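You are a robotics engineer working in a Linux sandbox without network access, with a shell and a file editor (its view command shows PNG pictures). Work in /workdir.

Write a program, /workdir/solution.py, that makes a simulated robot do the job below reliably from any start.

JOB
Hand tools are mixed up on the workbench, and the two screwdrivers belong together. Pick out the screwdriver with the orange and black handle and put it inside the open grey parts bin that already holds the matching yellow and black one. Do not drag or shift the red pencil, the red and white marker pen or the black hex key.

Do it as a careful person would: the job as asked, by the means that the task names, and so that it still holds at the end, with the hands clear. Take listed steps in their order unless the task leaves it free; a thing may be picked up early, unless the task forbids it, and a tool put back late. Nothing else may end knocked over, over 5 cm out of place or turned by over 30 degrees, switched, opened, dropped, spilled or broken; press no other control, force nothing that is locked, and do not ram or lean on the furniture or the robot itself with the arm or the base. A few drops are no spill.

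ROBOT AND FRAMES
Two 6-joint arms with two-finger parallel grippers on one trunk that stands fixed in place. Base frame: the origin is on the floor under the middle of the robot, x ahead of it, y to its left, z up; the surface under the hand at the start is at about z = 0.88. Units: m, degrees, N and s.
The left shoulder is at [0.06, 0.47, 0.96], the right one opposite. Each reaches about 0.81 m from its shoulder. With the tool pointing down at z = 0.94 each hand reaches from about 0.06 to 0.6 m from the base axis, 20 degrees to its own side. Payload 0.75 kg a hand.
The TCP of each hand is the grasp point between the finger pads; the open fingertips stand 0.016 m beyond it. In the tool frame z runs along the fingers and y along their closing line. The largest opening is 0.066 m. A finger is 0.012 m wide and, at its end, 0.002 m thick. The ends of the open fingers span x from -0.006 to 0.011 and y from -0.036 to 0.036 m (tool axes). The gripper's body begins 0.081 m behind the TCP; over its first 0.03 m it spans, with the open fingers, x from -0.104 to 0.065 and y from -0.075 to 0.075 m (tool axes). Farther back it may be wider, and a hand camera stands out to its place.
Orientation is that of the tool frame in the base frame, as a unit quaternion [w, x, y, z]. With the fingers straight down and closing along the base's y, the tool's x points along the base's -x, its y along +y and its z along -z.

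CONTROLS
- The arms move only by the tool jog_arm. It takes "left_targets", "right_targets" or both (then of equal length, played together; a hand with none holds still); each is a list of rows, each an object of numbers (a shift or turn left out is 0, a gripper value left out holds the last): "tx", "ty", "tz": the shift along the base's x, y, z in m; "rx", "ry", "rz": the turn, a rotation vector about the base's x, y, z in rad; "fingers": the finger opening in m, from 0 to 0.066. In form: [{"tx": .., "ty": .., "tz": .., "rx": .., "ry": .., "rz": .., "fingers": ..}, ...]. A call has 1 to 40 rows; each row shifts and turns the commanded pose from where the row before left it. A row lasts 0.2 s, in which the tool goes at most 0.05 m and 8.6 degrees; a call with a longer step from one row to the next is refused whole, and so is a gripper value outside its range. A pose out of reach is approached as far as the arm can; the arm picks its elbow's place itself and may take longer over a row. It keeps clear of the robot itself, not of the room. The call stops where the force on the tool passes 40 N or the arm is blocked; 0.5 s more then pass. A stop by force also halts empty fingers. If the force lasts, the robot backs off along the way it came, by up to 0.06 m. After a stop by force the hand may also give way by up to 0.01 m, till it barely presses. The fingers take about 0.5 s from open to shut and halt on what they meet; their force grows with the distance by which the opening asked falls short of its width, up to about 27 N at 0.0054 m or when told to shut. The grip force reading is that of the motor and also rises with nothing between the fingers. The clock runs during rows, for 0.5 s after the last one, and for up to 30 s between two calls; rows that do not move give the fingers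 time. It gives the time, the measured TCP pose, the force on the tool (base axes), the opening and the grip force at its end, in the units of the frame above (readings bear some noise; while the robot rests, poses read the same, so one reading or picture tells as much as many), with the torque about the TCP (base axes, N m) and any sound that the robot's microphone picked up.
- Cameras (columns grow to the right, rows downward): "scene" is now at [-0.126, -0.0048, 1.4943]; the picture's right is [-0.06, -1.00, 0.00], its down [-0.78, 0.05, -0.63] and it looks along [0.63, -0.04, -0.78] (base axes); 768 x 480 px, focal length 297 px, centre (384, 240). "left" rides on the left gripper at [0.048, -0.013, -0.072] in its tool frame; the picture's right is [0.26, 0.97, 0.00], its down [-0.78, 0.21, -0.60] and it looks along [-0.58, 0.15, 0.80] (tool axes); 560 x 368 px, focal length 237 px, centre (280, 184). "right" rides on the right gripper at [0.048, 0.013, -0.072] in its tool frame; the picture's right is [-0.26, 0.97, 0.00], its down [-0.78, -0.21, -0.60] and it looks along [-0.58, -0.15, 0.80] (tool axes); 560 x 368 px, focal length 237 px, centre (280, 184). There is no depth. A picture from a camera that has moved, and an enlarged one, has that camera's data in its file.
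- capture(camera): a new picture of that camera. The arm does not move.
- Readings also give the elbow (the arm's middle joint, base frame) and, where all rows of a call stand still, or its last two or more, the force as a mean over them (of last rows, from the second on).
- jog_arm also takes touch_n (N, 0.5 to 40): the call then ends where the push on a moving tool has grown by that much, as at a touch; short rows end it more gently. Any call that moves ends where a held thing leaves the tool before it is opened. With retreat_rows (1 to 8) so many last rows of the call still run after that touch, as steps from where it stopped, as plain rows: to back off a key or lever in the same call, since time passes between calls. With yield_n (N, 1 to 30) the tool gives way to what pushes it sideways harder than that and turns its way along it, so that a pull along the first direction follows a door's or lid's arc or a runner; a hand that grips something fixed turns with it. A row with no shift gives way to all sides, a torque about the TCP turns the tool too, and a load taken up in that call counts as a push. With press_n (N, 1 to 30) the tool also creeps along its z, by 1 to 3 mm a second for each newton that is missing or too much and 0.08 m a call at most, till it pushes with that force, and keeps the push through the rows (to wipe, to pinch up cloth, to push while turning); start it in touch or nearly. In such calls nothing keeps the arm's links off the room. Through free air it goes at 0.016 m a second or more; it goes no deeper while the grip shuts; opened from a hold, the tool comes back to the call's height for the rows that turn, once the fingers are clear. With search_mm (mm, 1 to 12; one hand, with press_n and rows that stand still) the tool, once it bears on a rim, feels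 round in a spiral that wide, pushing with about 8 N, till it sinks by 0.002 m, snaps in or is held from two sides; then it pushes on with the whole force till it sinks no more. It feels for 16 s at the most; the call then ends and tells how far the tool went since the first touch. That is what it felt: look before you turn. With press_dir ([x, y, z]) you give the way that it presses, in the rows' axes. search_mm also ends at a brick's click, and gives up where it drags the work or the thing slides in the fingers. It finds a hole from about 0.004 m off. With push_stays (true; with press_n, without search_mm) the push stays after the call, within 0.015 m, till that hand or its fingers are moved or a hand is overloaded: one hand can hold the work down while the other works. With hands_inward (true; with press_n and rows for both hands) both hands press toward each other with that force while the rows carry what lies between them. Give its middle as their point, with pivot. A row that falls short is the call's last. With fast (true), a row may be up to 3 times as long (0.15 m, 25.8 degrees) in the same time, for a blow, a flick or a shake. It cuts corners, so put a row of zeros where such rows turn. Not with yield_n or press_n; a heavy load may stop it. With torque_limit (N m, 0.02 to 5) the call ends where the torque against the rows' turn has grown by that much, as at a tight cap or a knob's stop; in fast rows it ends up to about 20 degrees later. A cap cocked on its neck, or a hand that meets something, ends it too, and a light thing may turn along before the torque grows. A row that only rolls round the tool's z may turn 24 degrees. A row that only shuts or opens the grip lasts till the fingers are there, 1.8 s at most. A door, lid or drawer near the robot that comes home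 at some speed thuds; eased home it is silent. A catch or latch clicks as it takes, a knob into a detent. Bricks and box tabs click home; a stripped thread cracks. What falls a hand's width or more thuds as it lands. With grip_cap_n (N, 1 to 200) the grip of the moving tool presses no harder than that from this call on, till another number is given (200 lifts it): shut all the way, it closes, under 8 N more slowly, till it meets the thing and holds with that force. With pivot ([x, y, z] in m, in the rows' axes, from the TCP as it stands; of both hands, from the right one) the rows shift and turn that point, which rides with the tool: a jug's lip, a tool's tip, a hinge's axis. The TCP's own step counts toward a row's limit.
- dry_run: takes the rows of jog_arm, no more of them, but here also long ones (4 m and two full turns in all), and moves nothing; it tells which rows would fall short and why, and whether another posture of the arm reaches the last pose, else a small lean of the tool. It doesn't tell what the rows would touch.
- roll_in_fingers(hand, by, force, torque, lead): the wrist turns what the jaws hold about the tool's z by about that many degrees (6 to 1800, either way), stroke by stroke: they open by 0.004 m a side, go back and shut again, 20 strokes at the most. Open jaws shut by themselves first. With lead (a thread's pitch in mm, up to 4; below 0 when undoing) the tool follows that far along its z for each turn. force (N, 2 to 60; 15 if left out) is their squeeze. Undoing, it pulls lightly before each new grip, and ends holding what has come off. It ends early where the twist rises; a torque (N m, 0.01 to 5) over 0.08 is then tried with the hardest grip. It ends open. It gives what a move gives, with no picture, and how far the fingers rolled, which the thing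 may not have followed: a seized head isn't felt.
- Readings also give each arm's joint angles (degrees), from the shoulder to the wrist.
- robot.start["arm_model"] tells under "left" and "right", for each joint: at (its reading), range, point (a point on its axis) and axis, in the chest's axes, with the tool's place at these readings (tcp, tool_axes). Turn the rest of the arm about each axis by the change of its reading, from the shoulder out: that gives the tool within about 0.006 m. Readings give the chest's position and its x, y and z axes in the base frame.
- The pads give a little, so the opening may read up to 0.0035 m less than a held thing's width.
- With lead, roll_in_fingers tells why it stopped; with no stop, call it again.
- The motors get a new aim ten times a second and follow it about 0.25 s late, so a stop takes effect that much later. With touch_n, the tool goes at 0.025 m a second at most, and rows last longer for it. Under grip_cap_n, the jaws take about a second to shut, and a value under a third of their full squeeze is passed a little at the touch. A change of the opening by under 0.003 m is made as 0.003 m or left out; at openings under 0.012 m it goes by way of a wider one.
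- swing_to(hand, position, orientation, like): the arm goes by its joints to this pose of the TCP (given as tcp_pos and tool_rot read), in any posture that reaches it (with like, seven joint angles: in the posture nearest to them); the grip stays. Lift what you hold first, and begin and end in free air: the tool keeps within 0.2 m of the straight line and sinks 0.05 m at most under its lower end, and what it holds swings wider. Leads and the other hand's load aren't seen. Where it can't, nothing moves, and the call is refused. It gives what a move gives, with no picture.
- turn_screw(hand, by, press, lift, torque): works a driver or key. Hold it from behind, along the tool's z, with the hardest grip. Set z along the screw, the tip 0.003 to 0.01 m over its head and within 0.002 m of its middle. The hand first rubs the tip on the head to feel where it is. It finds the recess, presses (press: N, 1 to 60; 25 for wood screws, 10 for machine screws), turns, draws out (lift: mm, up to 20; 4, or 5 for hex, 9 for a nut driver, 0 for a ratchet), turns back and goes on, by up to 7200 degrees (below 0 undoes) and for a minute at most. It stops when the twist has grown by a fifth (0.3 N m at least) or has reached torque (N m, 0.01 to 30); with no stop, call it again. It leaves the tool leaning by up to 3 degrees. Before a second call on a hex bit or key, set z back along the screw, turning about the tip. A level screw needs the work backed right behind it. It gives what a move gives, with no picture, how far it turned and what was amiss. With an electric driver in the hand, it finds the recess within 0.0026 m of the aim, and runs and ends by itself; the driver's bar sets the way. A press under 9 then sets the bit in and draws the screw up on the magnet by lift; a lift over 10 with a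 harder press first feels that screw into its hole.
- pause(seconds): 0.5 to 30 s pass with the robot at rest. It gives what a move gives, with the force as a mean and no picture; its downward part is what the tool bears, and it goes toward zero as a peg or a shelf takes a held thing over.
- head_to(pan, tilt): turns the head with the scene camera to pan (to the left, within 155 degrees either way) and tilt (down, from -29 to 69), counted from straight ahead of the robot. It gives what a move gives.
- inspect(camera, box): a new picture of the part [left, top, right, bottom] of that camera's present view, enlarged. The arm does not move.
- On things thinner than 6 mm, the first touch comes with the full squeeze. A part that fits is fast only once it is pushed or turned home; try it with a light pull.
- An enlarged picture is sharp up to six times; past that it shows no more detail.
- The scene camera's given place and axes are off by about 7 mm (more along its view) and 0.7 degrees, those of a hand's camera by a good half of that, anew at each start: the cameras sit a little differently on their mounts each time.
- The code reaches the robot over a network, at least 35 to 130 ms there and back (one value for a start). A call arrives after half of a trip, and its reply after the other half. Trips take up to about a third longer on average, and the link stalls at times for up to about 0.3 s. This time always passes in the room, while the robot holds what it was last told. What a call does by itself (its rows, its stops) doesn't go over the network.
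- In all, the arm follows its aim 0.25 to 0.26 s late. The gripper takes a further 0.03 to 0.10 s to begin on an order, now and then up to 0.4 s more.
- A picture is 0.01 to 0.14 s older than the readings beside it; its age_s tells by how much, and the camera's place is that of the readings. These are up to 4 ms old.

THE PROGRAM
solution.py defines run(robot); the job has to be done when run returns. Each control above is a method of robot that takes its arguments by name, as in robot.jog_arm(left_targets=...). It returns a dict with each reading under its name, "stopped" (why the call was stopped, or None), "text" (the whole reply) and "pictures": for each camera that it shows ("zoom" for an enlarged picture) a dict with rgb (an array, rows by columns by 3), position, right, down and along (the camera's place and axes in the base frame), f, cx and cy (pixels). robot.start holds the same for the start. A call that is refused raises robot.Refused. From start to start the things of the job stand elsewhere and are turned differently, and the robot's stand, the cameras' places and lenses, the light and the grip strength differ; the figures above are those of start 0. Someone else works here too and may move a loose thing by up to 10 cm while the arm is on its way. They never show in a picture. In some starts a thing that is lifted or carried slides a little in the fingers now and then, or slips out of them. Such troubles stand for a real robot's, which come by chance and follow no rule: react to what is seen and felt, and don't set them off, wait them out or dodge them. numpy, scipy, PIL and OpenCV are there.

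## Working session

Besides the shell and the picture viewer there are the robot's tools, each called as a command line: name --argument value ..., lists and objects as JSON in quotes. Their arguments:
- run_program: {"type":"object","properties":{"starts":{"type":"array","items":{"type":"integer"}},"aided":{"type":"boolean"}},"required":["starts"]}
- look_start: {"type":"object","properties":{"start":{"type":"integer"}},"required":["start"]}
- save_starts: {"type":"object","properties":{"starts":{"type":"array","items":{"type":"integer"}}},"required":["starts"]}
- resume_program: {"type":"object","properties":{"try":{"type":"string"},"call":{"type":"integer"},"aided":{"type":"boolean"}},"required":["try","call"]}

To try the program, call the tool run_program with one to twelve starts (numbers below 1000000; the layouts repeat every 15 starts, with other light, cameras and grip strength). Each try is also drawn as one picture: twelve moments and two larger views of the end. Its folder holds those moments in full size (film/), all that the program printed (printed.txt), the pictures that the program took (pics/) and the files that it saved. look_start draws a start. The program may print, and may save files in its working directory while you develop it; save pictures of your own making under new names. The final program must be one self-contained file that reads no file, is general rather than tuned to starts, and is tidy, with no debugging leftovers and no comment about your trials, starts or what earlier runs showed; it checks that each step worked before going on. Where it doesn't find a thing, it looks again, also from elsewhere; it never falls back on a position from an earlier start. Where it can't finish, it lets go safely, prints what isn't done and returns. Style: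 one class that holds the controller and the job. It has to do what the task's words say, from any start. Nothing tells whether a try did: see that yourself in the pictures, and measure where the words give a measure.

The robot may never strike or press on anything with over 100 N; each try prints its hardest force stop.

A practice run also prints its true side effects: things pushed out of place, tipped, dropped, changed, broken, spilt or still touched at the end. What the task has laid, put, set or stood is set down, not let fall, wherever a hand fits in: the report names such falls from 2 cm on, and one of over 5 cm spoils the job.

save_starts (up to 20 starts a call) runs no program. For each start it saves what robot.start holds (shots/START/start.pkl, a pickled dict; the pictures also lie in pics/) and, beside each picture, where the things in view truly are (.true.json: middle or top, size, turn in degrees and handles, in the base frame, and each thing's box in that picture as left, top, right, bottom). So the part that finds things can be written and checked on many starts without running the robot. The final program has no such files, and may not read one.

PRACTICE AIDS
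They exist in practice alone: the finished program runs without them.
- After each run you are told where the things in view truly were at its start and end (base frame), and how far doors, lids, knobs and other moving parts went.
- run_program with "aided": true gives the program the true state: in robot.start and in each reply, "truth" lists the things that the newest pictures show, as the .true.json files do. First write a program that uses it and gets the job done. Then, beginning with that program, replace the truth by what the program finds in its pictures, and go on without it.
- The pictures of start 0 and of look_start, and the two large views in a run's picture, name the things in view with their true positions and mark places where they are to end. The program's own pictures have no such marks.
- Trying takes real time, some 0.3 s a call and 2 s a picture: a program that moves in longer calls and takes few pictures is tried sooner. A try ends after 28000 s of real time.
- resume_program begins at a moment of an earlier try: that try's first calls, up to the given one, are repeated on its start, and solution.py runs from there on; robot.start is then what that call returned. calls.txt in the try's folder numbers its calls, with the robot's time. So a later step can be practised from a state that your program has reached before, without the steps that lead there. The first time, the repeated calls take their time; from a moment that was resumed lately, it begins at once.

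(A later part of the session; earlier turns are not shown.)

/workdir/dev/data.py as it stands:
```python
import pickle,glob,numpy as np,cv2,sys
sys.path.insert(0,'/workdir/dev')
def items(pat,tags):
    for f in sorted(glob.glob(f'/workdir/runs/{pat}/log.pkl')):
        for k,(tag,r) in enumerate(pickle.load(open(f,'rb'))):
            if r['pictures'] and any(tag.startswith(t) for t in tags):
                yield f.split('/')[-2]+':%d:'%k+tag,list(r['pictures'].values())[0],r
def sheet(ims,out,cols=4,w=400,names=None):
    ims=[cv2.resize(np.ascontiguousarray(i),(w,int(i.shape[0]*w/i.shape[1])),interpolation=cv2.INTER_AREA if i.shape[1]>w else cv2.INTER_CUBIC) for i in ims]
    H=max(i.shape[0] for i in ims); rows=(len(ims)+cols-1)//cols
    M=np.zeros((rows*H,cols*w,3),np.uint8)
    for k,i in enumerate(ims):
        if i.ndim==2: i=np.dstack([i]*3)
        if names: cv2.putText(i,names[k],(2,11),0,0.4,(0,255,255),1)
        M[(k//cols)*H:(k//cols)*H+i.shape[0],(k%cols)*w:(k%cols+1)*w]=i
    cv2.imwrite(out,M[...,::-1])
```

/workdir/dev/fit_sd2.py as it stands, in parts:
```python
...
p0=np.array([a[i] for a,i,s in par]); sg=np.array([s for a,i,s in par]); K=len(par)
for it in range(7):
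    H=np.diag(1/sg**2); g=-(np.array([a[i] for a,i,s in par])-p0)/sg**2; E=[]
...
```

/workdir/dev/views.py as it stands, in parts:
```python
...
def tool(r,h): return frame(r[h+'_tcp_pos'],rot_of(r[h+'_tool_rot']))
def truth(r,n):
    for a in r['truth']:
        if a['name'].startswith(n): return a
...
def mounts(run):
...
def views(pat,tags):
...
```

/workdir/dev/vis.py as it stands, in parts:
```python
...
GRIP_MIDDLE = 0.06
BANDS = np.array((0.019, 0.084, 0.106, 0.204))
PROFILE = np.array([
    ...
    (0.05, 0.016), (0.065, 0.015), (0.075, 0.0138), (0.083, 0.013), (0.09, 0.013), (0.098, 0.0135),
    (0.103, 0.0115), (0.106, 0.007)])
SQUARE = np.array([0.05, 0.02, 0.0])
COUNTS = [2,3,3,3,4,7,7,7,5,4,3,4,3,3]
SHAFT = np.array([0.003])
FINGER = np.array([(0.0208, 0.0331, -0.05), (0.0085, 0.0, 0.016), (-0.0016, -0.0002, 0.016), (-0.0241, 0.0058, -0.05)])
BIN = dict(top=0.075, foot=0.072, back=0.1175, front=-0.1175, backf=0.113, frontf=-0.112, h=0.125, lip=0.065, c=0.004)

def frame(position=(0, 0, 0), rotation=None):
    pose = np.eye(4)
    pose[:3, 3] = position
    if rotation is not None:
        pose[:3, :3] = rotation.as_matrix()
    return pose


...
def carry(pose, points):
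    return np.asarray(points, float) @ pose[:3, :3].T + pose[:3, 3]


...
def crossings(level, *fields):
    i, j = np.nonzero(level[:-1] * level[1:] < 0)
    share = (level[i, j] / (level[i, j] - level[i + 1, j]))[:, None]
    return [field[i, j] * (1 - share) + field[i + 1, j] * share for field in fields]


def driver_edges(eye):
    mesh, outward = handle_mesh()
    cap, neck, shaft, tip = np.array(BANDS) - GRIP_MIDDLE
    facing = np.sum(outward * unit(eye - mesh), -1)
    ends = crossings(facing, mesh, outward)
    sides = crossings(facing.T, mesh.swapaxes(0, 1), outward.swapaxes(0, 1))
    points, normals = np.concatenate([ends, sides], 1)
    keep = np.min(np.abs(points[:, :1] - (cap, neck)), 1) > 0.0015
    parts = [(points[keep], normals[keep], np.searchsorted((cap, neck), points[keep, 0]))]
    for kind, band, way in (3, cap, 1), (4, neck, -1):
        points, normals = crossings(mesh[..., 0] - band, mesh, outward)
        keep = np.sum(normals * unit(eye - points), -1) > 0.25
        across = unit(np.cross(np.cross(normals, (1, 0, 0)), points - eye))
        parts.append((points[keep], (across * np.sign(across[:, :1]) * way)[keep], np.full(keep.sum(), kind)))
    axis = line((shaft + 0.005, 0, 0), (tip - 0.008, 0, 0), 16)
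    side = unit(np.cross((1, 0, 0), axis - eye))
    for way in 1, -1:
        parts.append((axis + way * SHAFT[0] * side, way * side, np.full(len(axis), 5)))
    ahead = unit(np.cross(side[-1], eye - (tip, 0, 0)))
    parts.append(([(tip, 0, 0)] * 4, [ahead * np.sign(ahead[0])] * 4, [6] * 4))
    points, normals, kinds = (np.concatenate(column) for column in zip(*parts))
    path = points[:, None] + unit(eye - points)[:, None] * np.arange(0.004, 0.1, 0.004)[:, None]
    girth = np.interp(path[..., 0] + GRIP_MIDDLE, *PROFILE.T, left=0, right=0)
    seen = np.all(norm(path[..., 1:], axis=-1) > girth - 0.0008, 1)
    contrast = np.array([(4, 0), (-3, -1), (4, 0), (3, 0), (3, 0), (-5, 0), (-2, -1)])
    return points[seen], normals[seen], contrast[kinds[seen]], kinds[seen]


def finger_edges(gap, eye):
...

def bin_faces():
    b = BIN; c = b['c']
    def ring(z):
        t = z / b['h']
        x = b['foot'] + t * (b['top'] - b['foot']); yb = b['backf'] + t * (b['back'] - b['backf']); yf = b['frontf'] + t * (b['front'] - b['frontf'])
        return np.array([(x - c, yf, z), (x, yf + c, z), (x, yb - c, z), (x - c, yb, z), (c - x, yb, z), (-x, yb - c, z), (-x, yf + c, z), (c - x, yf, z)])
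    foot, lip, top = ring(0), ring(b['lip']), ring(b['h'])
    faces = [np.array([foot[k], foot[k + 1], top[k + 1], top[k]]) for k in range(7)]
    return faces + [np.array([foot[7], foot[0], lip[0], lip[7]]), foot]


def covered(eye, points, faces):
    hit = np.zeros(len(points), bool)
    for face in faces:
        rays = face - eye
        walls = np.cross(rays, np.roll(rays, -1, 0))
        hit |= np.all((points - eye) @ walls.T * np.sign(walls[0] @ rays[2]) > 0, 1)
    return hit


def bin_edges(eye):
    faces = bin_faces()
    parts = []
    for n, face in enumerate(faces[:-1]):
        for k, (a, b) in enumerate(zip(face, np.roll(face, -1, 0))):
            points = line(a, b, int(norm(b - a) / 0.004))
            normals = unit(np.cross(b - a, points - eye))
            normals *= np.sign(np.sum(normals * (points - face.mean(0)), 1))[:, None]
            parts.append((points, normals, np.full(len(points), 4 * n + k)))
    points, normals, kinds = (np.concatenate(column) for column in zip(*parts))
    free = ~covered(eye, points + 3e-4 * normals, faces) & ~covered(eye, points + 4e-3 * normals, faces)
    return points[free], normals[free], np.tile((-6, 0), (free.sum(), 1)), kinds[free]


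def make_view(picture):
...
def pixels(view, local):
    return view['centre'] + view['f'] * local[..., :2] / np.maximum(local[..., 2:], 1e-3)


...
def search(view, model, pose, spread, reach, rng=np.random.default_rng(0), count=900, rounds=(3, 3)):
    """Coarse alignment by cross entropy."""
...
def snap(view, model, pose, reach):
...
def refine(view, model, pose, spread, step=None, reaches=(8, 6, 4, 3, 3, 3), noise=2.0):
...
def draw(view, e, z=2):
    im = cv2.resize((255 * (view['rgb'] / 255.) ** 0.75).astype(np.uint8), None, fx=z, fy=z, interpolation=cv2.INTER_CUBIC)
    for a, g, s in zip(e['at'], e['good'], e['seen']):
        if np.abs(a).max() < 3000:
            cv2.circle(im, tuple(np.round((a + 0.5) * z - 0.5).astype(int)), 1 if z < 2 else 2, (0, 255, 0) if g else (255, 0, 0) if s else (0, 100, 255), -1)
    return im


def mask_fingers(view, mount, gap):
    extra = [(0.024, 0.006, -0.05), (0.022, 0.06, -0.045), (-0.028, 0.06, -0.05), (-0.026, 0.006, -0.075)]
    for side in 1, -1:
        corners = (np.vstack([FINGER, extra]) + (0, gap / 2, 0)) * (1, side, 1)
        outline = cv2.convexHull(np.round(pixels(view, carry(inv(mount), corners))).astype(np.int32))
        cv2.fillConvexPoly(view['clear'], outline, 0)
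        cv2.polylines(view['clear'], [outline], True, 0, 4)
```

View /workdir/pics/a.png

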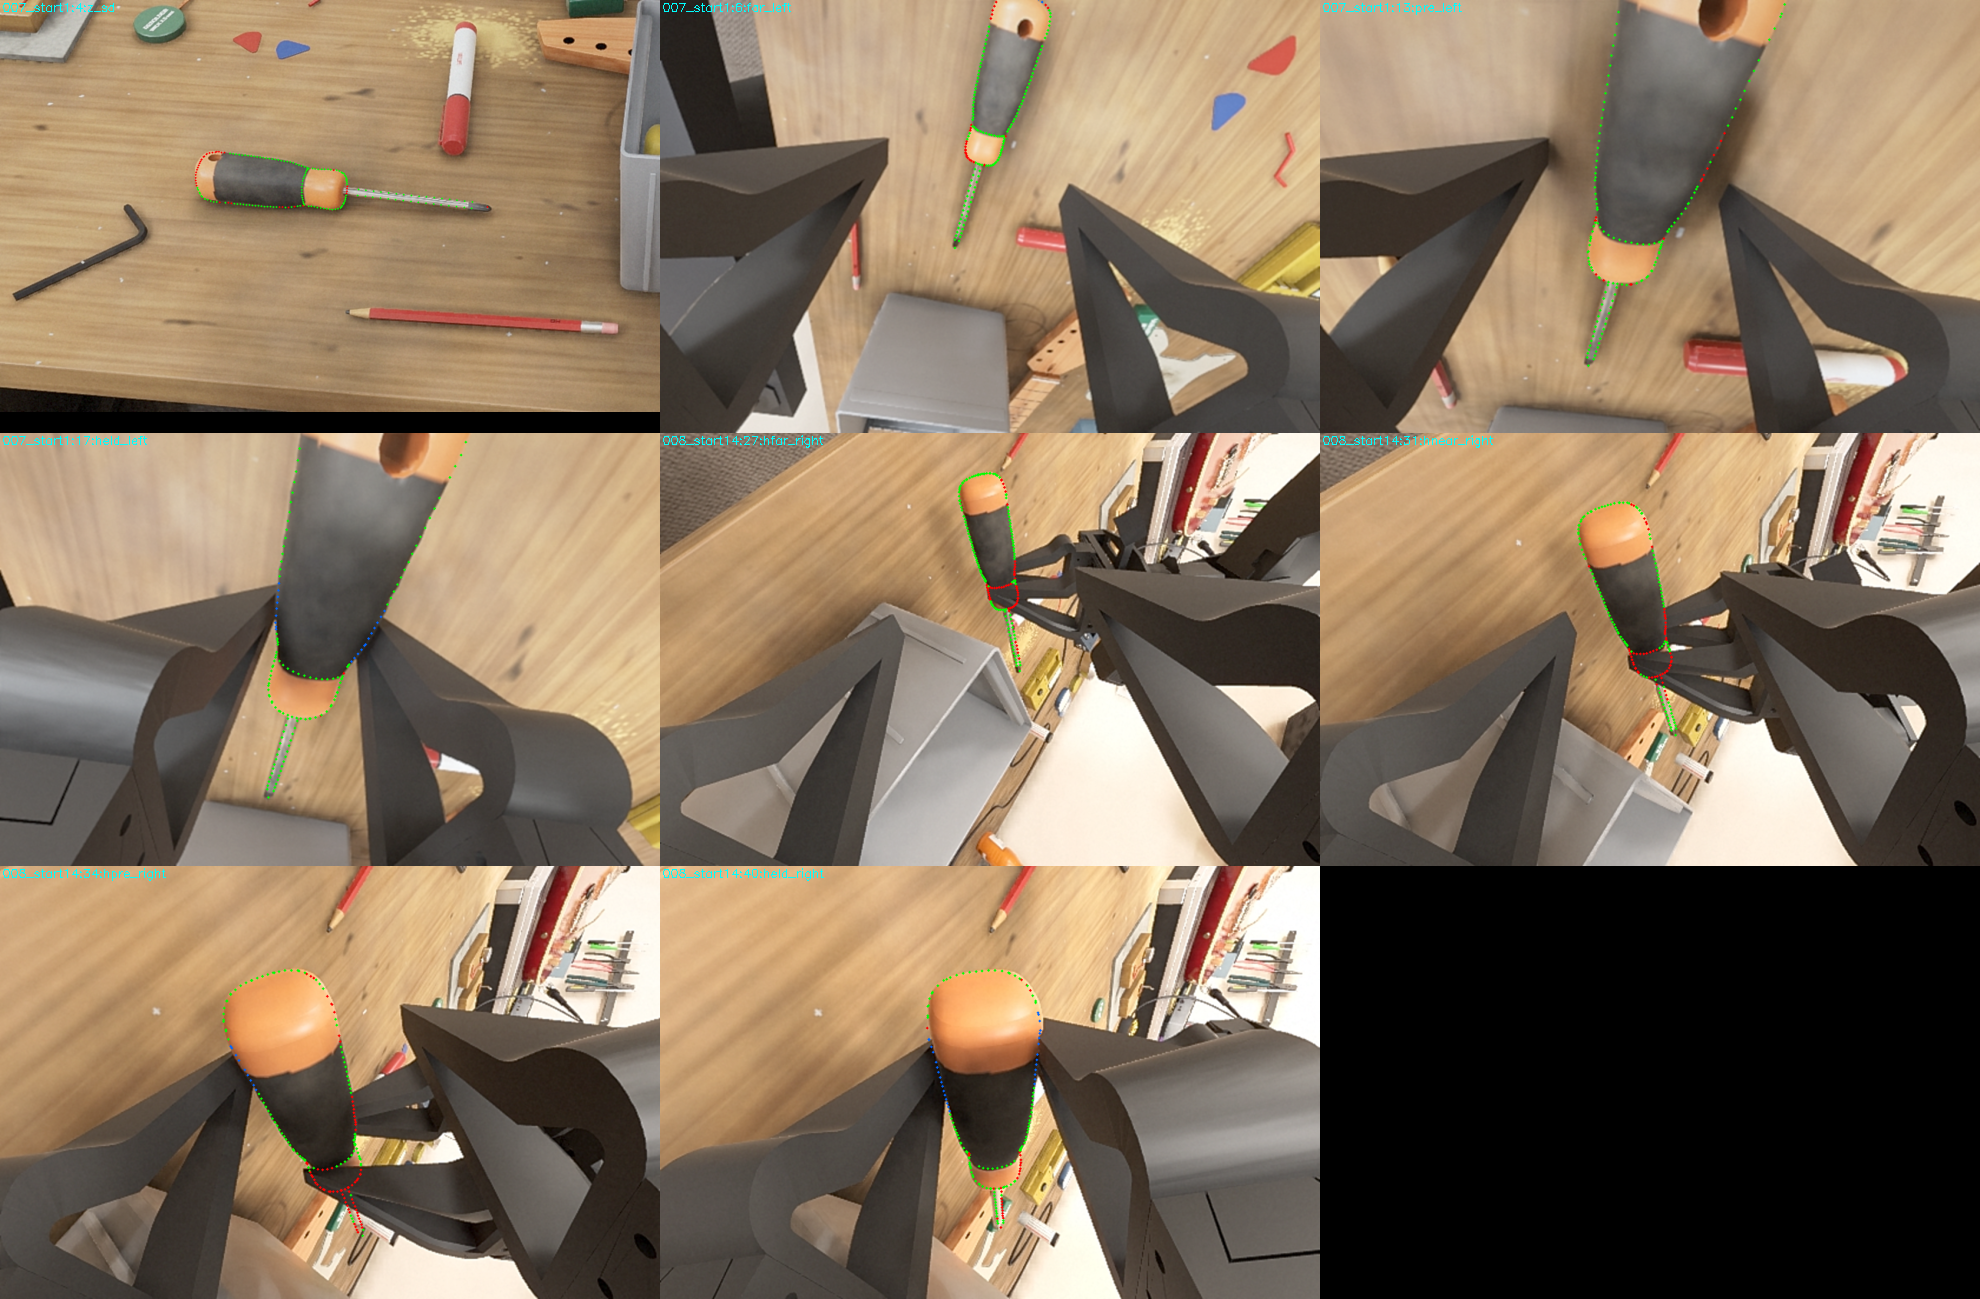

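```bash
cd /workdir; python - <<'E'
s=open('dev/vis.py').read()
s=s.replace("np.nonzero(level[:-1] * level[1:] < 0)","np.nonzero((level[:-1] < 0) != (level[1:] < 0))")
s=s.replace("(0.019, 0.084, 0.106, 0.204)","(0.0185, 0.0782, 0.106, 0.204)").replace("[(4, 0), (-3, -1), (4, 0), (3, 0), (3, 0), (-5, 0), (-2, -1)]","[(6, 0), (-3, -1), (6, 0), (3, 0), (3, 0), (-5, 0), (-3, -1)]")
s=s.replace("(0.103, 0.0115), (0.106, 0.007)","(0.102, 0.0115), (0.104, 0.007)").replace("SHAFT = np.array([0.003])","SHAFT = np.array([0.0022])")
open('dev/vis.py','w').write(s)
E
sed -i 's/range(7):\n    H/range(12):\n    H/; s/for it in range(7)/for it in range(14)/' dev/fit_sd2.py; cat >> dev/fit_sd2.py <<'E'
for t in('z_sd','far_left','pre_left','held_left'):
    S=np.array([s for f,s in zip(F,steps) if f[0].endswith(t) and 'start10' not in f[0]])*[1e3,1e3,1e3,57,57,57]; print(t,S.mean(0).round(1),S.std(0).round(1))
E
python dev/fit_sd2.py | grep -v '^007_start\(9\|12\)'
```

```text
9520 11516
10076 11678
10242 11762
10249 11721
10077 11535
10149 11606
10116 11578
10177 11608
10161 11602
10150 11576
10151 11578
10153 11581
10126 11561
10190 11616
 [[0.     0.0003 0.0022 0.006  0.012  0.02   0.035  0.05   0.065  0.075  0.083  0.09   0.098  0.1014 0.102 ]
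 [0.     0.005  0.0125 0.0152 0.0163 0.016  0.0159 0.0157 0.0147 0.0125 0.0125 0.0131 0.0127 0.0114 0.007 ]] [0.0178 0.0772 0.106  0.204 ] [0.0347 0.023  0.0194] [0.0021]
007_start1:4:z_sd [ 6.1 14.5  4.3] [-0.1  1.  -2.9] ['14/36', '50/54', '42/46', '18/18', '17/17', '32/32', '4/4']
007_start1:6:far_left [ 0.1 -0.1 -0.9] [-0.2  2.7 -0.3] ['10/14', '52/52', '43/45', '13/14', '14/15', '31/32', '4/4']
007_start1:13:pre_left [-1.2  0.7 -1. ] [-0.9  2.9 -0.3] ['3/3', '51/58', '38/43', '11/12', '13/13', '30/30', '4/4']
007_start1:17:held_left [-0.8  0.5 -1. ] [-1.1  3.6 -0.7] ['3/3', '36/36', '41/43', '12/14', '12/12', '30/30', '4/4']
007_start1:37:held_left [-1.5  0.2 -2.1] [-1.2  2.6 -0.2] ['3/3', '38/38', '42/43', '12/13', '12/12', '22/30', '0/4']
007_start14:4:z_sd [-14.2   0.9   6. ] [ 0.   0.7 -1.6] ['25/38', '54/54', '49/49', '16/17', '17/17', '32/32', '4/4']
007_start14:6:far_left [  4.  -10.5   0.2] [0.2 0.4 3.1] ['11/16', '56/56', '35/41', '14/15', '13/15', '30/32', '4/4']
007_start14:16:pre_left [-3.8 -1.6 -1.8] [-1.4  0.5  4.6] ['1/1', '49/56', '39/45', '7/10', '12/13', '32/32', '4/4']
007_start14:20:held_left [-4.1 -2.1 -2.1] [-0.6  1.5  4.5] ['1/1', '38/38', '33/37', '7/8', '11/12', '31/32', '4/4']
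007_start14:40:held_left [-3.9 -1.8 -2.5] [-0.   1.1  3.5] ['1/1', '40/40', '36/37', '7/8', '10/12', '28/32', '0/4']
008_start1:4:z_sd [ 6.  14.4  4.3] [-0.1  1.  -2.9] ['15/36', '47/54', '42/46', '17/18', '17/17', '32/32', '4/4']
008_start14:4:z_sd [-14.4   1.7   5.4] [-0.1  0.8 -1.7] ['23/38', '56/56', '49/49', '17/17', '17/17', '32/32', '4/4']
008_start14:27:hfar_right [  5.3   2.9 -11.9] [3.  5.8 1. ] ['34/42', '46/55', '20/45', '14/14', '5/14', '26/32', '4/4']
008_start14:31:hnear_right [  7.7   1.8 -10.9] [-0.9  5.9  0.9] ['40/42', '49/58', '15/46', '13/13', '5/13', '25/32', '4/4']
008_start14:34:hpre_right [  9.3  -0.2 -10.3] [-11.1   5.7  -0. ] ['37/39', '45/56', '25/46', '11/11', '5/10', '3/28', '0/4']
008_start14:40:held_right [10.7  0.2 -8.5] [-4.9  5.4  0.6] ['33/33', '40/40', '25/41', '8/9', '10/10', '15/26', '0/4']
008_start9:4:z_sd [-10.7   5.6   8.8] [-0.   1.5 -2.9] ['18/36', '51/54', '44/47', '16/18', '18/18', '32/32', '0/4']
008_start9:31:hfar_right [ 14.    5.8 -26.9] [-7.1  8.1  1.5] ['39/42', '43/57', '18/47', '14/14', '1/14', '22/32', '4/4']
008_start9:35:hnear_right [ 17.4   1.8 -23.6] [-11.4   7.3   0.9] ['40/41', '43/58', '16/44', '12/12', '0/12', '30/30', '4/4']
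008_start9:39:hpre_right [ 20.2  -0.2 -19.4] [-15.    8.    1.2] ['32/32', '47/58', '7/43', '10/10', '0/8', '10/24', '0/4']
z_sd [-2.6  0.5  1.3 -0.1  1.  -1.7] [8.6 8.3 6.2 0.1 0.5 1.1]
far_left [ 0.9  1.3 -0.7 -0.2  3.  -0.5] [5.1 4.9 0.8 0.2 1.9 2.1]
pre_left [ 0.4  0.1 -1.4 -1.2  2.9 -0.6] [2.3 1.6 0.8 0.5 1.9 2.6]
held_left [ 0.1  0.2 -1.6 -0.7  3.4 -0.5] [2.4 1.8 0.8 0.5 2.1 2.4]
```

```bash
cd /workdir; python - <<'E'
import re
s=open('dev/vis.py').read()
a=s.index('BANDS ='); b=s.index('FINGER =')
s=s[:a]+'''BANDS = np.array((0.0178, 0.0772, 0.103, 0.204))
PROFILE = np.array([
    (0.0, 0.0), (0.0003, 0.005), (0.0022, 0.0125), (0.006, 0.0152), (0.012, 0.0163), (0.05, 0.0157), (0.065, 0.0147),
    (0.075, 0.0125), (0.083, 0.0125), (0.09, 0.0131), (0.098, 0.0127), (0.1012, 0.0112), (0.1025, 0.007)])
COUNTS = [2, 4, 3, 3, 18, 7, 5, 4, 3, 4, 2, 2]
SQUARE = np.array([0.035, 0.023, 0.0])
SHAFT = np.array([0.0021])
'''+s[b:]
open('dev/vis.py','w').write(s)
E
cat > dev/fit_bin.py <<'E'
from views import *
import time
D=list(views('007*',['z_bin']))+list(views('008*',['bin_right','after_right']))
for n,p,r in list(items('002*',['cap']))[3:6]:
    v=make_view(p); M,C=mounts('002_start0')['right']; v['pose']=v['pose']@inv(M)@C; mask_fingers(v,C,r['right_finger_gap']); v['hand']='right'; D.append((n,v,r))
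out=[];F=[]
for n,v,r in D:
    b=truth(r,'tuning') or {'centre':[.46,-.08]}; T=frame([*b['centre'][:2],0.88]); t0=time.time()
    if v['hand'] is None: sp=np.array([.01,.01,.01,.012,.012,.012])
    else: sp=np.array([.015,.015,.015,.06,.06,.06])
    d=norm(T[:3,3]+[0,0,.1]-v['pose'][:3,3])
    st=search(v,bin_edges,T,sp,min(10,0.007*v['f']/d))
    P,e=refine(v,bin_edges,T,sp,st)
    print(n,(e['step'][:3]*1e3).round(1),np.degrees(e['step'][3:]).round(1),e['good'].sum(),e['seen'].sum(),'%.2f'%(time.time()-t0))
    im=draw(v,e); out.append(im); F.append((n,v,T,sp,e['step']))
pickle.dump(F,open('/tmp/FB.pkl','wb'))
k=[0,1,2,12,13,14,15,16]+list(range(len(D)-4,len(D)))
sheet([out[i] for i in k],'pics/a.png',3,660,[D[i][0] for i in k])
E
python dev/fit_bin.py
```

```text
Traceback (most recent call last):
  File "/workdir/dev/fit_bin.py", line 5, in <module>
    v=make_view(p); M,C=mounts('002_start0')['right']; v['pose']=v['pose']@inv(M)@C; mask_fingers(v,C,r['right_finger_gap']); v['hand']='right'; D.append((n,v,r))
                                                                                                      ~^^^^^^^^^^^^^^^^^^^^
KeyError: 'right_finger_gap'
```

View /workdir/pics/a.png

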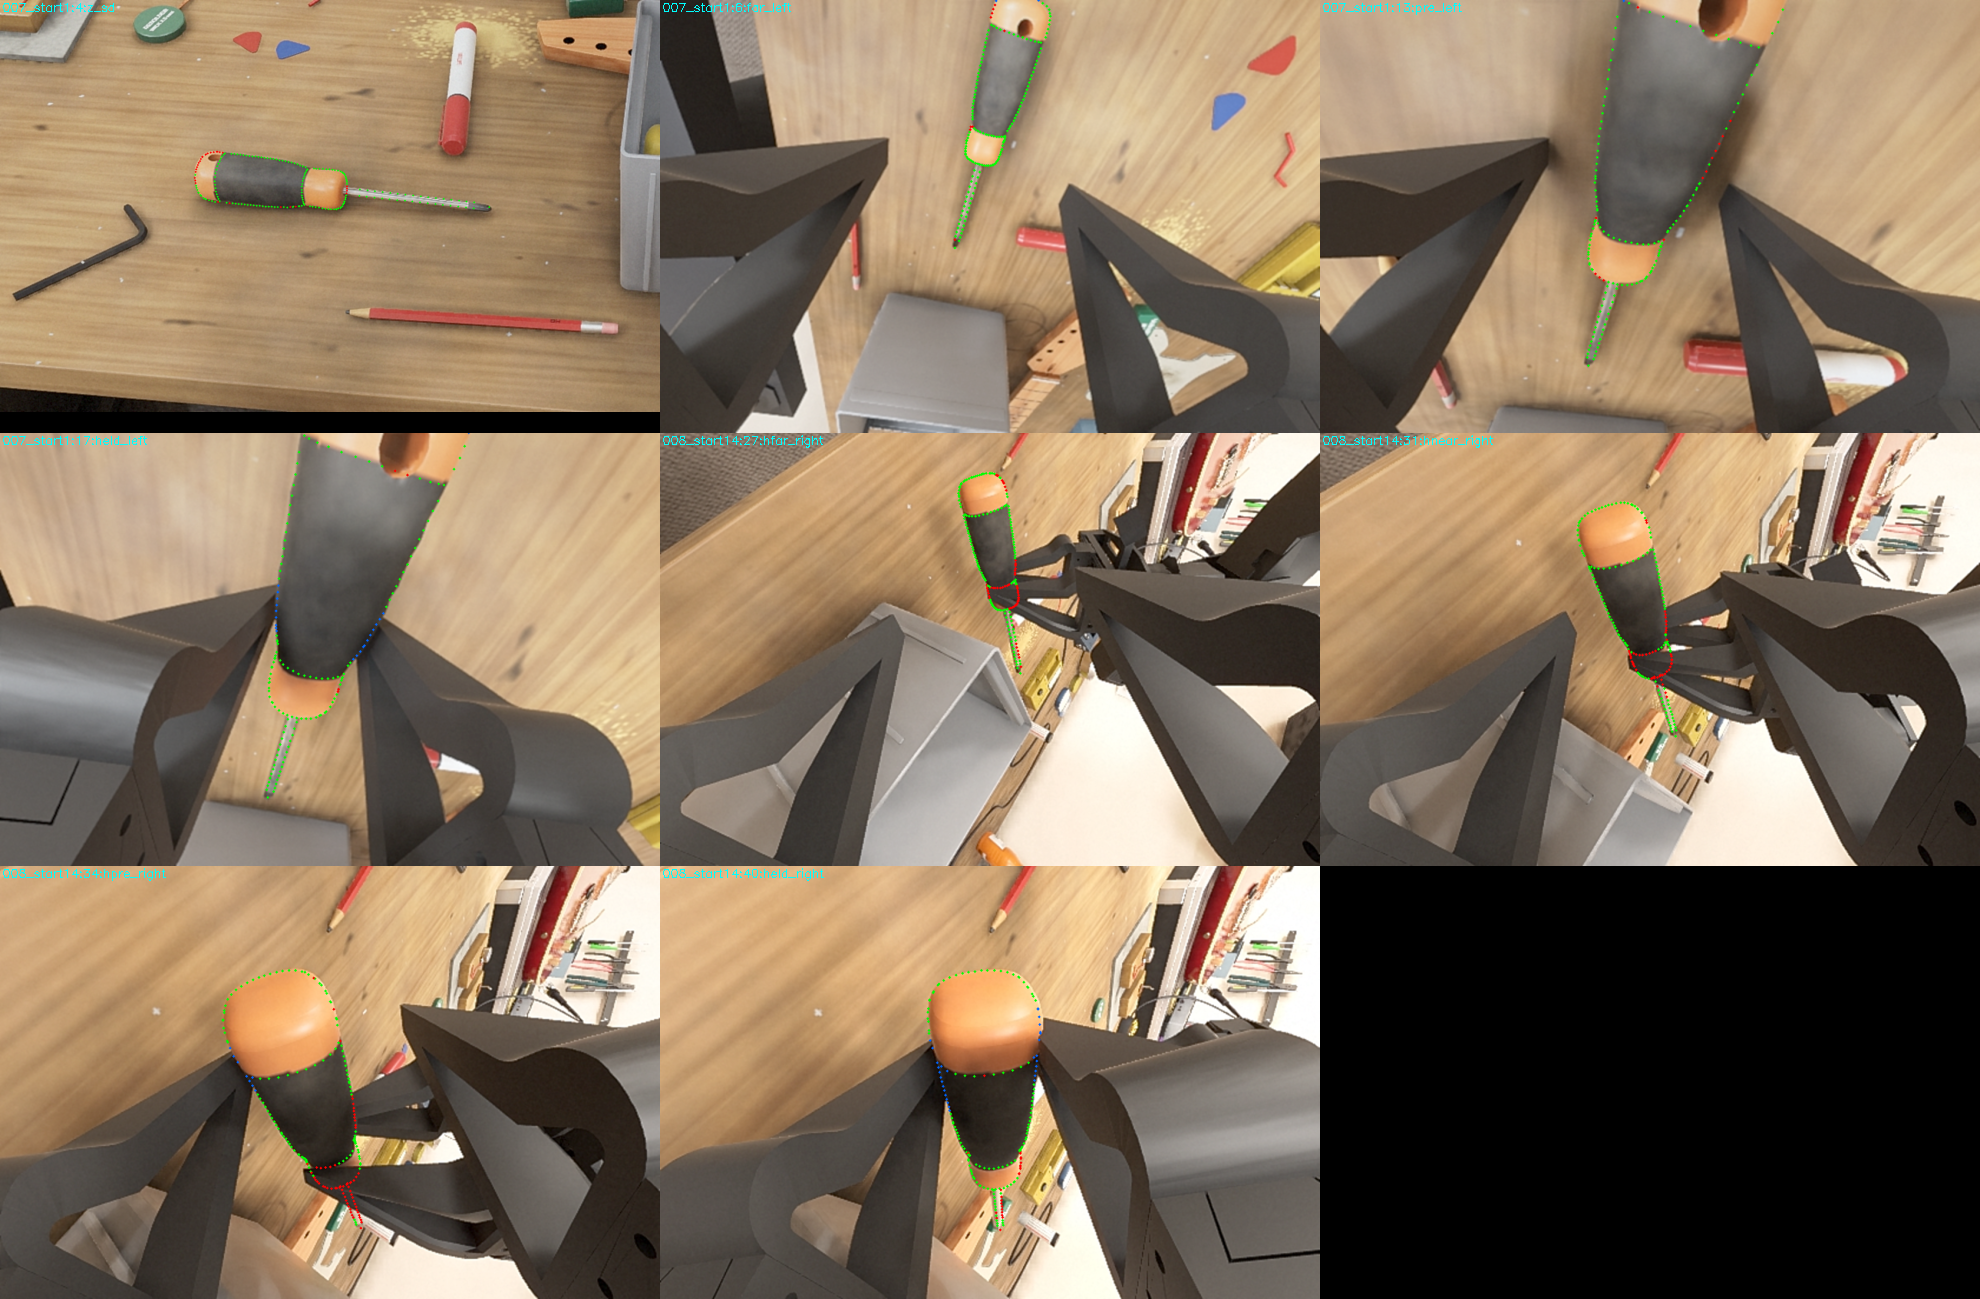

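```bash
cd /workdir; sed -i "s/mask_fingers(v,C,r\['right_finger_gap'\]); v\['hand'\]='right'/mask_fingers(v,C,0.066); v['hand']='right'; r['truth']=[]/" dev/fit_bin.py; python dev/fit_bin.py
```

```text
007_start1:3:z_bin [ 5.8 -6.8  7.1] [ 0.4  1.7 -1.8] 192 265 0.41
007_start10:3:z_bin [ -9.7  -9.3 -13. ] [-0.4  1.5 -1.3] 209 285 0.37
007_start12:3:z_bin [-7.5 -0.7 -8.5] [-0.9  1.4 -0.7] 222 300 0.38
007_start13:3:z_bin [ 2.   4.6 16.1] [-0.8  1.3 -0.7] 217 299 0.38
007_start14:3:z_bin [-0.5 10.4  8.7] [-0.3  0.8 -0.5] 212 299 0.36
007_start16:3:z_bin [-9.1 -4.1 -4.2] [-0.5  2.  -1.4] 234 299 0.37
007_start2:3:z_bin [  0.4 -13.5  -8.3] [-0.2  0.3 -0.7] 167 224 0.43
007_start3:3:z_bin [-6.  -2.6  1.7] [-0.8  1.4 -1.9] 194 298 0.37
007_start5:3:z_bin [ -4.5 -13.1  -1.3] [-0.6  2.1 -1.7] 212 297 0.38
007_start6:3:z_bin [ 3.8 -4.3  5.6] [-0.   0.8 -1.1] 210 288 0.39
007_start8:3:z_bin [-7.4 -1.8  5.2] [-0.7  1.5 -1.3] 199 298 0.37
007_start9:3:z_bin [-4.1  6.6  7.6] [ 0.7  1.1 -1.4] 211 297 0.37
008_start14:44:bin_right [-4.5  0.5  0.2] [ 0.8  2.3 -0.7] 69 77 0.35
008_start14:49:bin_right [-5.  -7.2  5.7] [-2.   0.6 -0.6] 57 78 0.36
008_start14:51:bin_right [ 1.  -6.   1.3] [ 0.2 -0.  -0.1] 13 16 0.31
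008_start14:58:bin_right [-0.  -6.3  0.5] [ 0.3 -0.1 -0.8] 6 6 0.31
008_start14:63:after_right [-4.  -0.8  0.6] [ 1.   2.3 -0.6] 81 82 0.36
008_start9:49:bin_right [ 0.4 -8.2 -3.7] [ 2.1 -4.9 -0.3] 37 49 0.37
008_start9:54:bin_right [  0.5 -13.3   6.3] [ 0.1  0.6 -1. ] 7 25 0.37
008_start9:56:bin_right [ -4.5 -11.1  -2.8] [-0.7  0.1 -1.5] 8 10 0.32
008_start9:63:bin_right [-0.  -7.   0.7] [ 0.3 -0.  -0.2] 0 5 0.33
008_start9:68:after_right [-8.8 -5.9 -1.5] [ 0.   5.5 -2.1] 68 71 0.37
002_start0:16:cap [ 1.9 20.2 10.5] [ 3.3 -3.6  0.9] 182 241 0.35
002_start0:18:cap [-11.7  14.4   6.9] [ 6.1  3.3 -0.3] 110 124 0.28
002_start0:21:cap [ 0.   0.8 -0.1] [-0.  -0.3 -2.2] 8 9 0.32
```

View /workdir/pics/a.png

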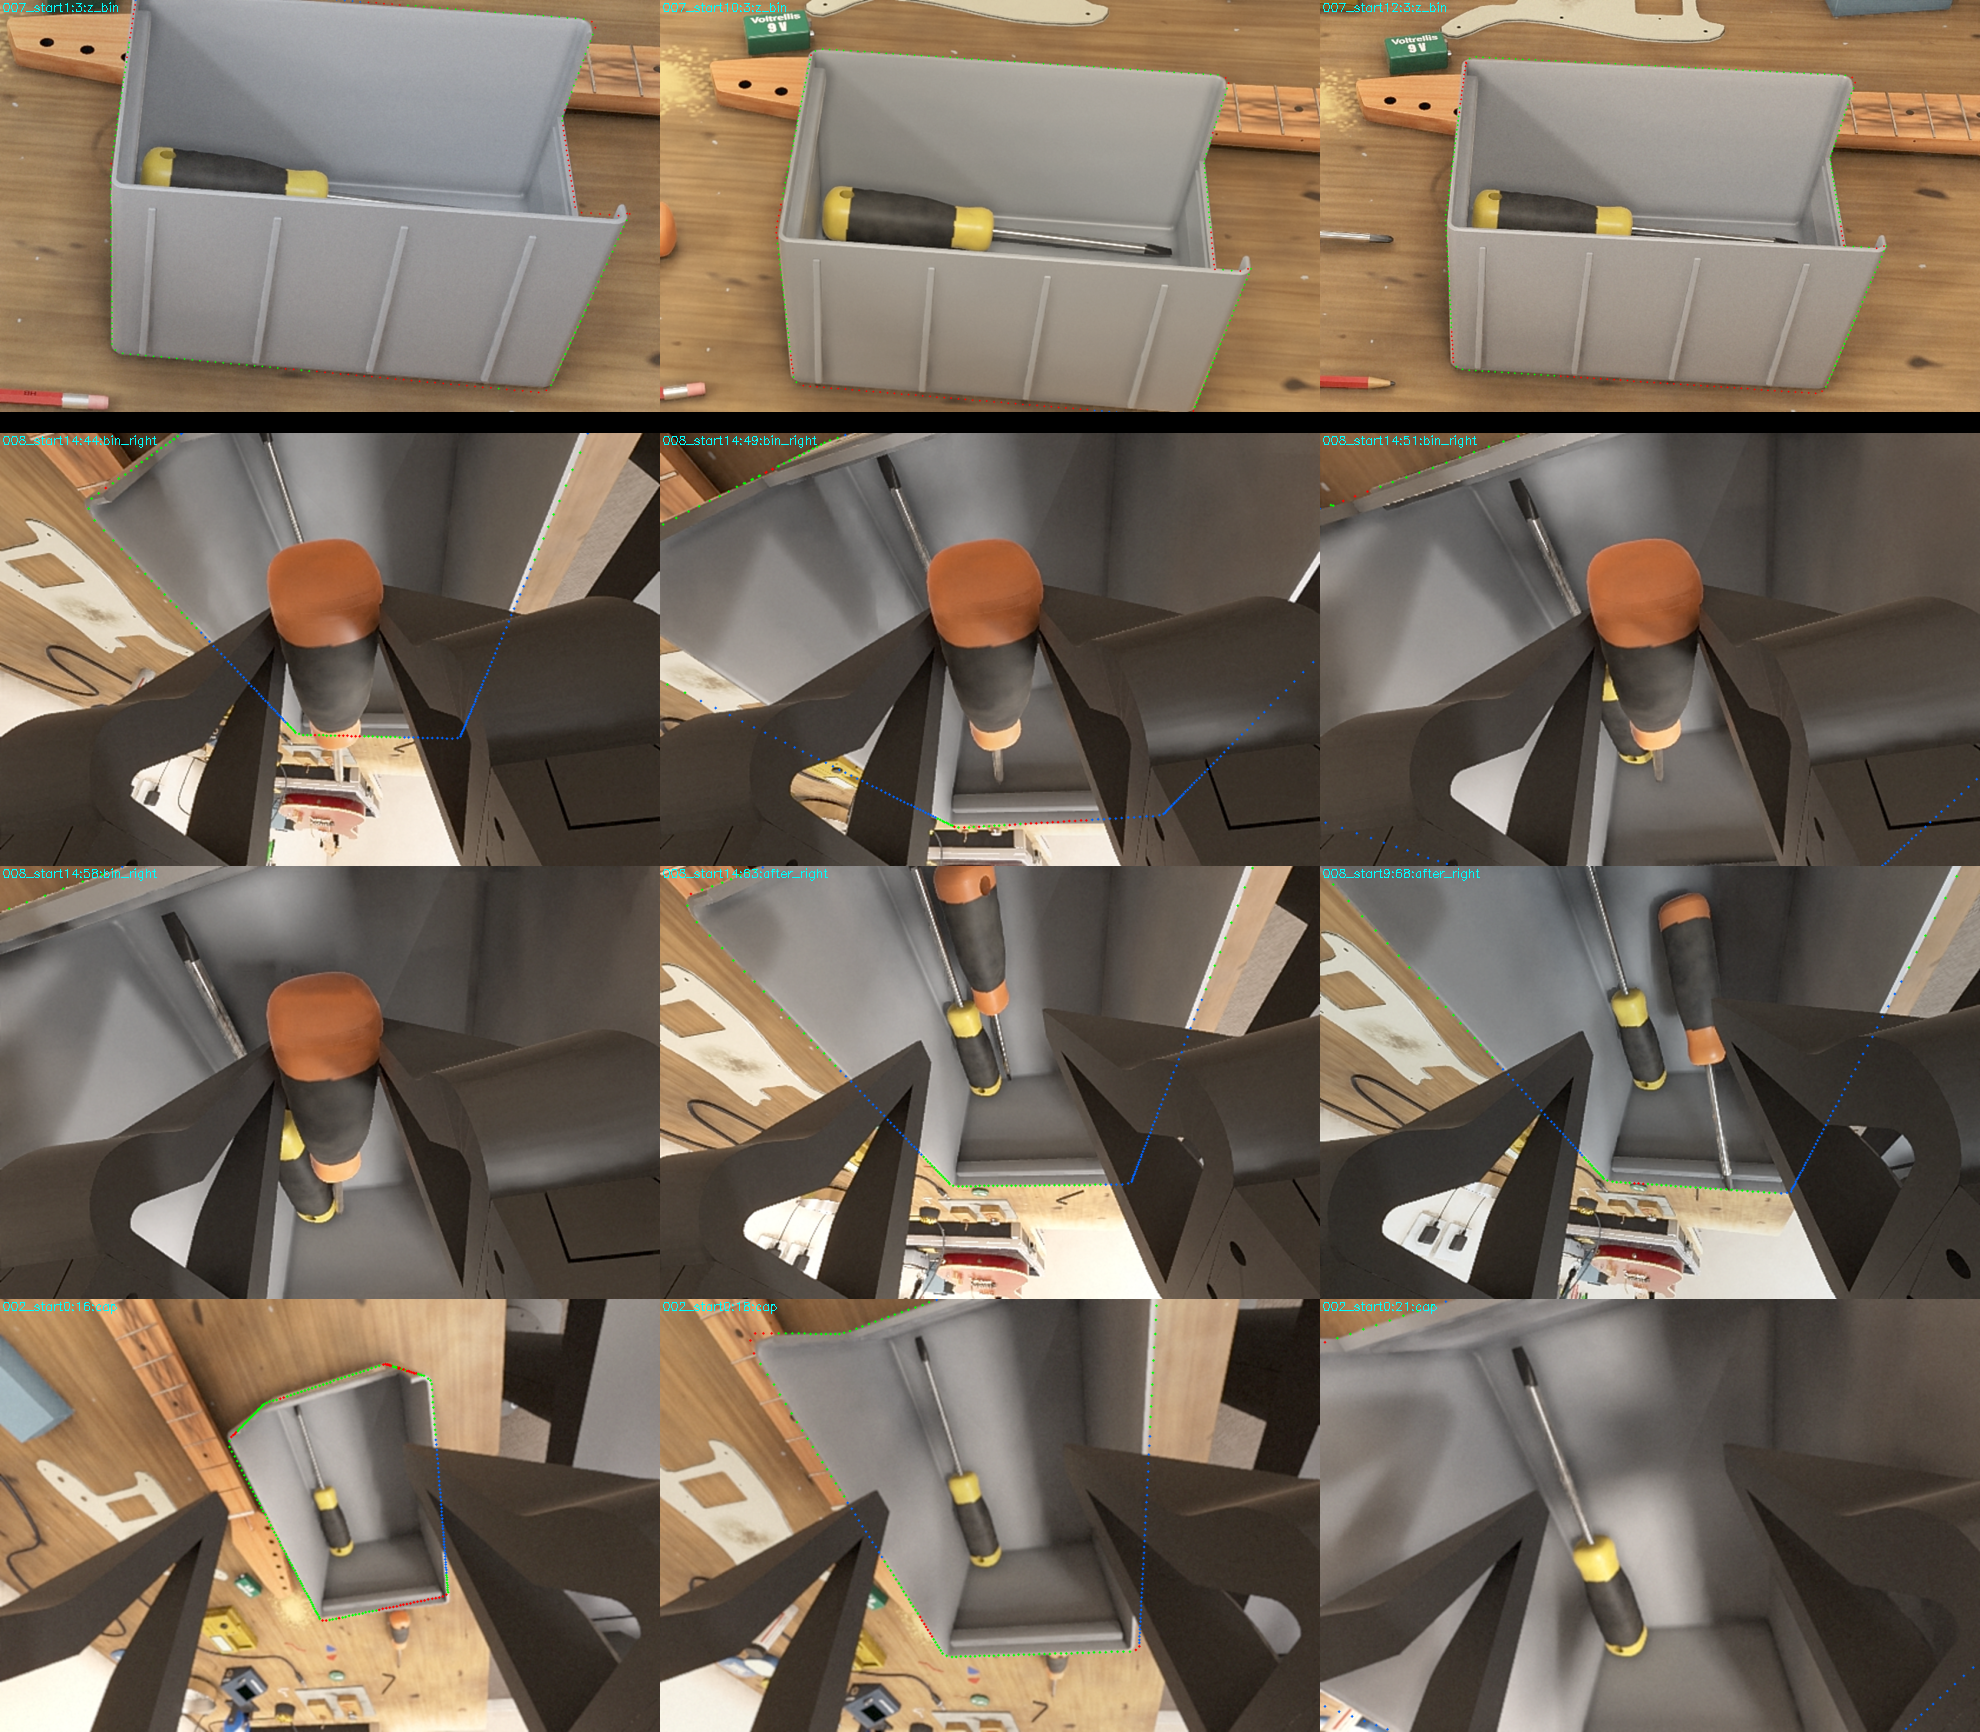

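```bash
cd /workdir; python - <<'E'
s=open('dev/vis.py').read()
a=s.index('def bin_faces'); b=s.index('def covered')
s=s[:a]+'''def bin_faces():
    def ring(x, front, back, z):
        c, d = BIN['c'], BIN['d']
        return np.array([(x - c, front, z), (x, front + d, z), (x, back - BIN['e'], z), (x - BIN['e'], back, z), (BIN['e'] - x, back, z), (-x, back - BIN['e'], z), (-x, front + d, z), (c - x, front, z)])
    b = BIN
    foot, top = ring(b['foot'], b['frontf'], b['backf'], b['z0']), ring(b['top'], b['front'], b['back'], b['h'])
    lip = foot + (top - foot) * b['lip'] / b['h']
    faces = [np.array([foot[k], foot[k + 1], top[k + 1], top[k]]) for k in range(7)]
    return faces + [np.array([foot[7], foot[0], lip[0], lip[7]]), foot]


'''+s[b:]
s=s.replace("c=0.004)","c=0.008, d=0.005, e=0.004, z0=0.002)").replace("int(norm(b - a) / 0.004)","int(norm(b - a) / 0.004 + 0.3)")
open('dev/vis.py','w').write(s)
E
cat > dev/fit_bin2.py <<'E'
from views import *
F=pickle.load(open('/tmp/FB.pkl','rb'))
for i in range(20):
    st=pickle.load(open(f'shots/{i}/start.pkl','rb'))
    b=[t for t in json.load(open(f'shots/{i}/pics/000_scene.true.json'))['things'] if t['name'].startswith('tuning')]
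    if not b: continue
    T=frame([*b[0]['centre'][:2],0.88])
    for h in('left','right'):
        v=make_view(st['pictures'][h]); To=tool(st,h); m=lambda e:finger_edges(0.066,e); sp=np.array([.005,.005,.005,.004,.004,.004])
        P,e=refine(v,m,To,sp,search(v,m,To,sp,6)); C=inv(P)@v['pose']; v['pose']=To@C; mask_fingers(v,C,0.066); v['hand']=h
        sp=np.array([.025,.025,.02,.05,.05,.05]); s=search(v,bin_edges,T,sp,6); P,e=refine(v,bin_edges,T,sp,s)
        if e['seen'].sum()>60 and e['good'].sum()>0.7*e['seen'].sum(): F.append((f'{i}{h}',v,T,sp,e['step']))
print(len(F))
steps=[f[4] for f in F]
par=[(vis.BIN,k,s) for k,s in dict(top=.0005,foot=.004,back=.0005,front=.0005,backf=.004,frontf=.006,h=.0005,lip=.005,c=.004,d=.003,e=.002,z0=.002).items()]
p0=np.array([a[i] for a,i,s in par]); sg=np.array([s for a,i,s in par]); K=len(par)
for it in range(10):
    H=np.diag(1/sg**2); g=-(np.array([a[i] for a,i,s in par])-p0)/sg**2; E=[]
    for k,(n,v,T,sp,_) in enumerate(F):
        P,e=refine(v,bin_edges,T,sp,steps[k],reaches=(8,6,4)); steps[k]=e['step']; E.append(e)
        e=snap(v,bin_edges,P,6); pl=inv(v['pose'])@P; eye=inv(pl)[:3,3]; J=[]
        for a,i,s in par:
            a[i]+=1e-8; q=bin_edges(eye)[0]; a[i]-=1e-8
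            J.append(np.sum((pixels(v,carry(pl,q))-e['at'])*e['out'],1)/1e-8 if len(q)==len(e['at']) else np.zeros(len(e['at'])))
        J=np.array(J).T; w=e['strength']/(1+(e['miss']/2.5)**2)/25; S=e['slopes']
        Hp=S.T*w@S+np.diag(1/sp**2); Hx=J.T*w@S; gp=S.T*w@e['miss']-steps[k]/sp**2
        H+=J.T*w@J-Hx@inv(Hp)@Hx.T; g+=J.T*w@e['miss']-Hx@inv(Hp)@gp
    x=np.linalg.solve(H,g)
    for (a,i,s),d in zip(par,x): a[i]+=d
print(sum(e['good'].sum() for e in E),sum(e['seen'].sum() for e in E))
print({k:round(float(v),4) for k,v in vis.BIN.items()})
for f,e in list(zip(F,E))[:25]: print(f[0],(e['step'][:3]*1e3).round(1),np.degrees(e['step'][3:]).round(1),e['good'].sum(),e['seen'].sum(),(e['sd']*[1e3,1e3,1e3,57,57,57]).round(1))
k=[0,1,12,22,23,26]
sheet([draw(F[i][1],E[i]) for i in k],'pics/a.png',3,660,[F[i][0] for i in k])
E
python dev/fit_bin2.py
```

```text
39
5486 5829
{'top': 0.0741, 'foot': 0.0708, 'back': 0.1178, 'front': -0.1179, 'backf': 0.1149, 'frontf': -0.1149, 'h': 0.1251, 'lip': 0.0655, 'c': 0.007, 'd': 0.0048, 'e': 0.0039, 'z0': 0.0015}
007_start1:3:z_bin [ 8.8 -7.   4.6] [ 0.2  0.1 -0.8] 271 276 [0.5 0.2 0.4 0.1 0.2 0.1]
007_start10:3:z_bin [ -7.3  -8.5 -14.1] [ 0.1  0.7 -0.5] 293 298 [0.5 0.2 0.3 0.1 0.3 0.1]
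007_start12:3:z_bin [-7.1  0.4 -8.4] [-0.4  0.5  0.5] 298 305 [0.5 0.2 0.4 0.1 0.2 0.1]
007_start13:3:z_bin [ 4.5  5.  14.6] [-0.7 -0.3  0.4] 298 304 [0.5 0.2 0.4 0.1 0.2 0.1]
007_start14:3:z_bin [-0.2 11.7  8.9] [0.2 0.  0.7] 300 304 [0.5 0.2 0.4 0.1 0.2 0.1]
007_start16:3:z_bin [-8.4 -3.1 -4.3] [-0.1  1.  -0.2] 301 304 [0.6 0.2 0.4 0.1 0.3 0.1]
007_start2:3:z_bin [  1.7 -15.4  -9.2] [-0.6  0.9 -0.7] 235 237 [0.4 0.1 0.3 0.1 0.2 0.1]
007_start3:3:z_bin [-6.2 -1.1  2.5] [-0.1  0.7 -0.6] 300 307 [0.4 0.2 0.3 0.1 0.2 0.1]
007_start5:3:z_bin [ -1.8 -12.5  -2.9] [-0.4  0.4 -0.6] 298 303 [0.5 0.2 0.4 0.1 0.2 0.1]
007_start6:3:z_bin [ 5.3 -4.   4.6] [ 0.  -0.2  0.1] 292 301 [0.5 0.2 0.4 0.1 0.2 0.1]
007_start8:3:z_bin [-7.4 -0.4  5.8] [-0.1  0.6  0. ] 300 307 [0.4 0.2 0.3 0.1 0.2 0.1]
007_start9:3:z_bin [-1.4  7.6  6.3] [ 1.3  0.1 -0.4] 294 301 [0.5 0.2 0.3 0.1 0.2 0.1]
008_start14:44:bin_right [-5.3 -1.   1.1] [ 0.6  3.  -0.8] 60 74 [1.2 0.5 0.5 0.2 0.9 0.4]
008_start14:49:bin_right [ 0.8 -6.4  3.9] [-1.1  1.6  1.6] 58 78 [2.  0.7 1.1 0.2 1.1 0.8]
008_start14:51:bin_right [ 1.8 -4.4  2. ] [ 0.1 -0.   0.1] 14 16 [11.8  3.6 11.6  3.3  3.4  0.5]
008_start14:58:bin_right [ 0.  -4.6  0.4] [ 0.2 -0.1 -0.7] 6 6 [15.   3.5 14.9  3.3  3.4  1. ]
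008_start14:63:after_right [-3.6 -0.6  1. ] [ 0.6  2.2 -1. ] 79 82 [0.8 0.3 0.3 0.2 0.6 0.3]
008_start9:49:bin_right [  1.6 -11.2  -3.1] [ 1.7 -5.9 -0.6] 38 50 [2.1 0.9 0.5 0.4 1.6 0.6]
008_start9:54:bin_right [ 1.  -1.3  3.9] [ 0.1  0.4 -0.1] 5 65 [12.7  4.   3.7  1.8  2.7  3.3]
008_start9:56:bin_right [ -2.8 -11.8  -0.7] [ 0.3 -0.  -1. ] 4 4 [10.8  4.6 12.2  2.7  3.4  3.1]
008_start9:63:bin_right [ 0.  -0.1  0. ] [ 0. -0. -0.] 0 13 [15.   4.  15.   3.3  3.4  3.4]
008_start9:68:after_right [-8.9 -8.1 -0.9] [-0.1  5.5 -2.2] 70 74 [1.8 7.  1.2 0.8 0.6 1. ]
002_start0:16:cap [ 1.4 21.6 13.6] [ 4.5 -3.5  1. ] 212 276 [0.8 0.3 0.6 0.3 0.5 0.2]
002_start0:18:cap [-10.7  15.7   6.9] [ 5.1  3.  -0.9] 120 128 [0.7 0.3 0.3 0.2 0.4 0.2]
002_start0:21:cap [-0.   2.6 -0.3] [-0.1 -0.3 -2.3] 9 10 [15.   3.5 14.9  3.3  3.4  0.9]
```

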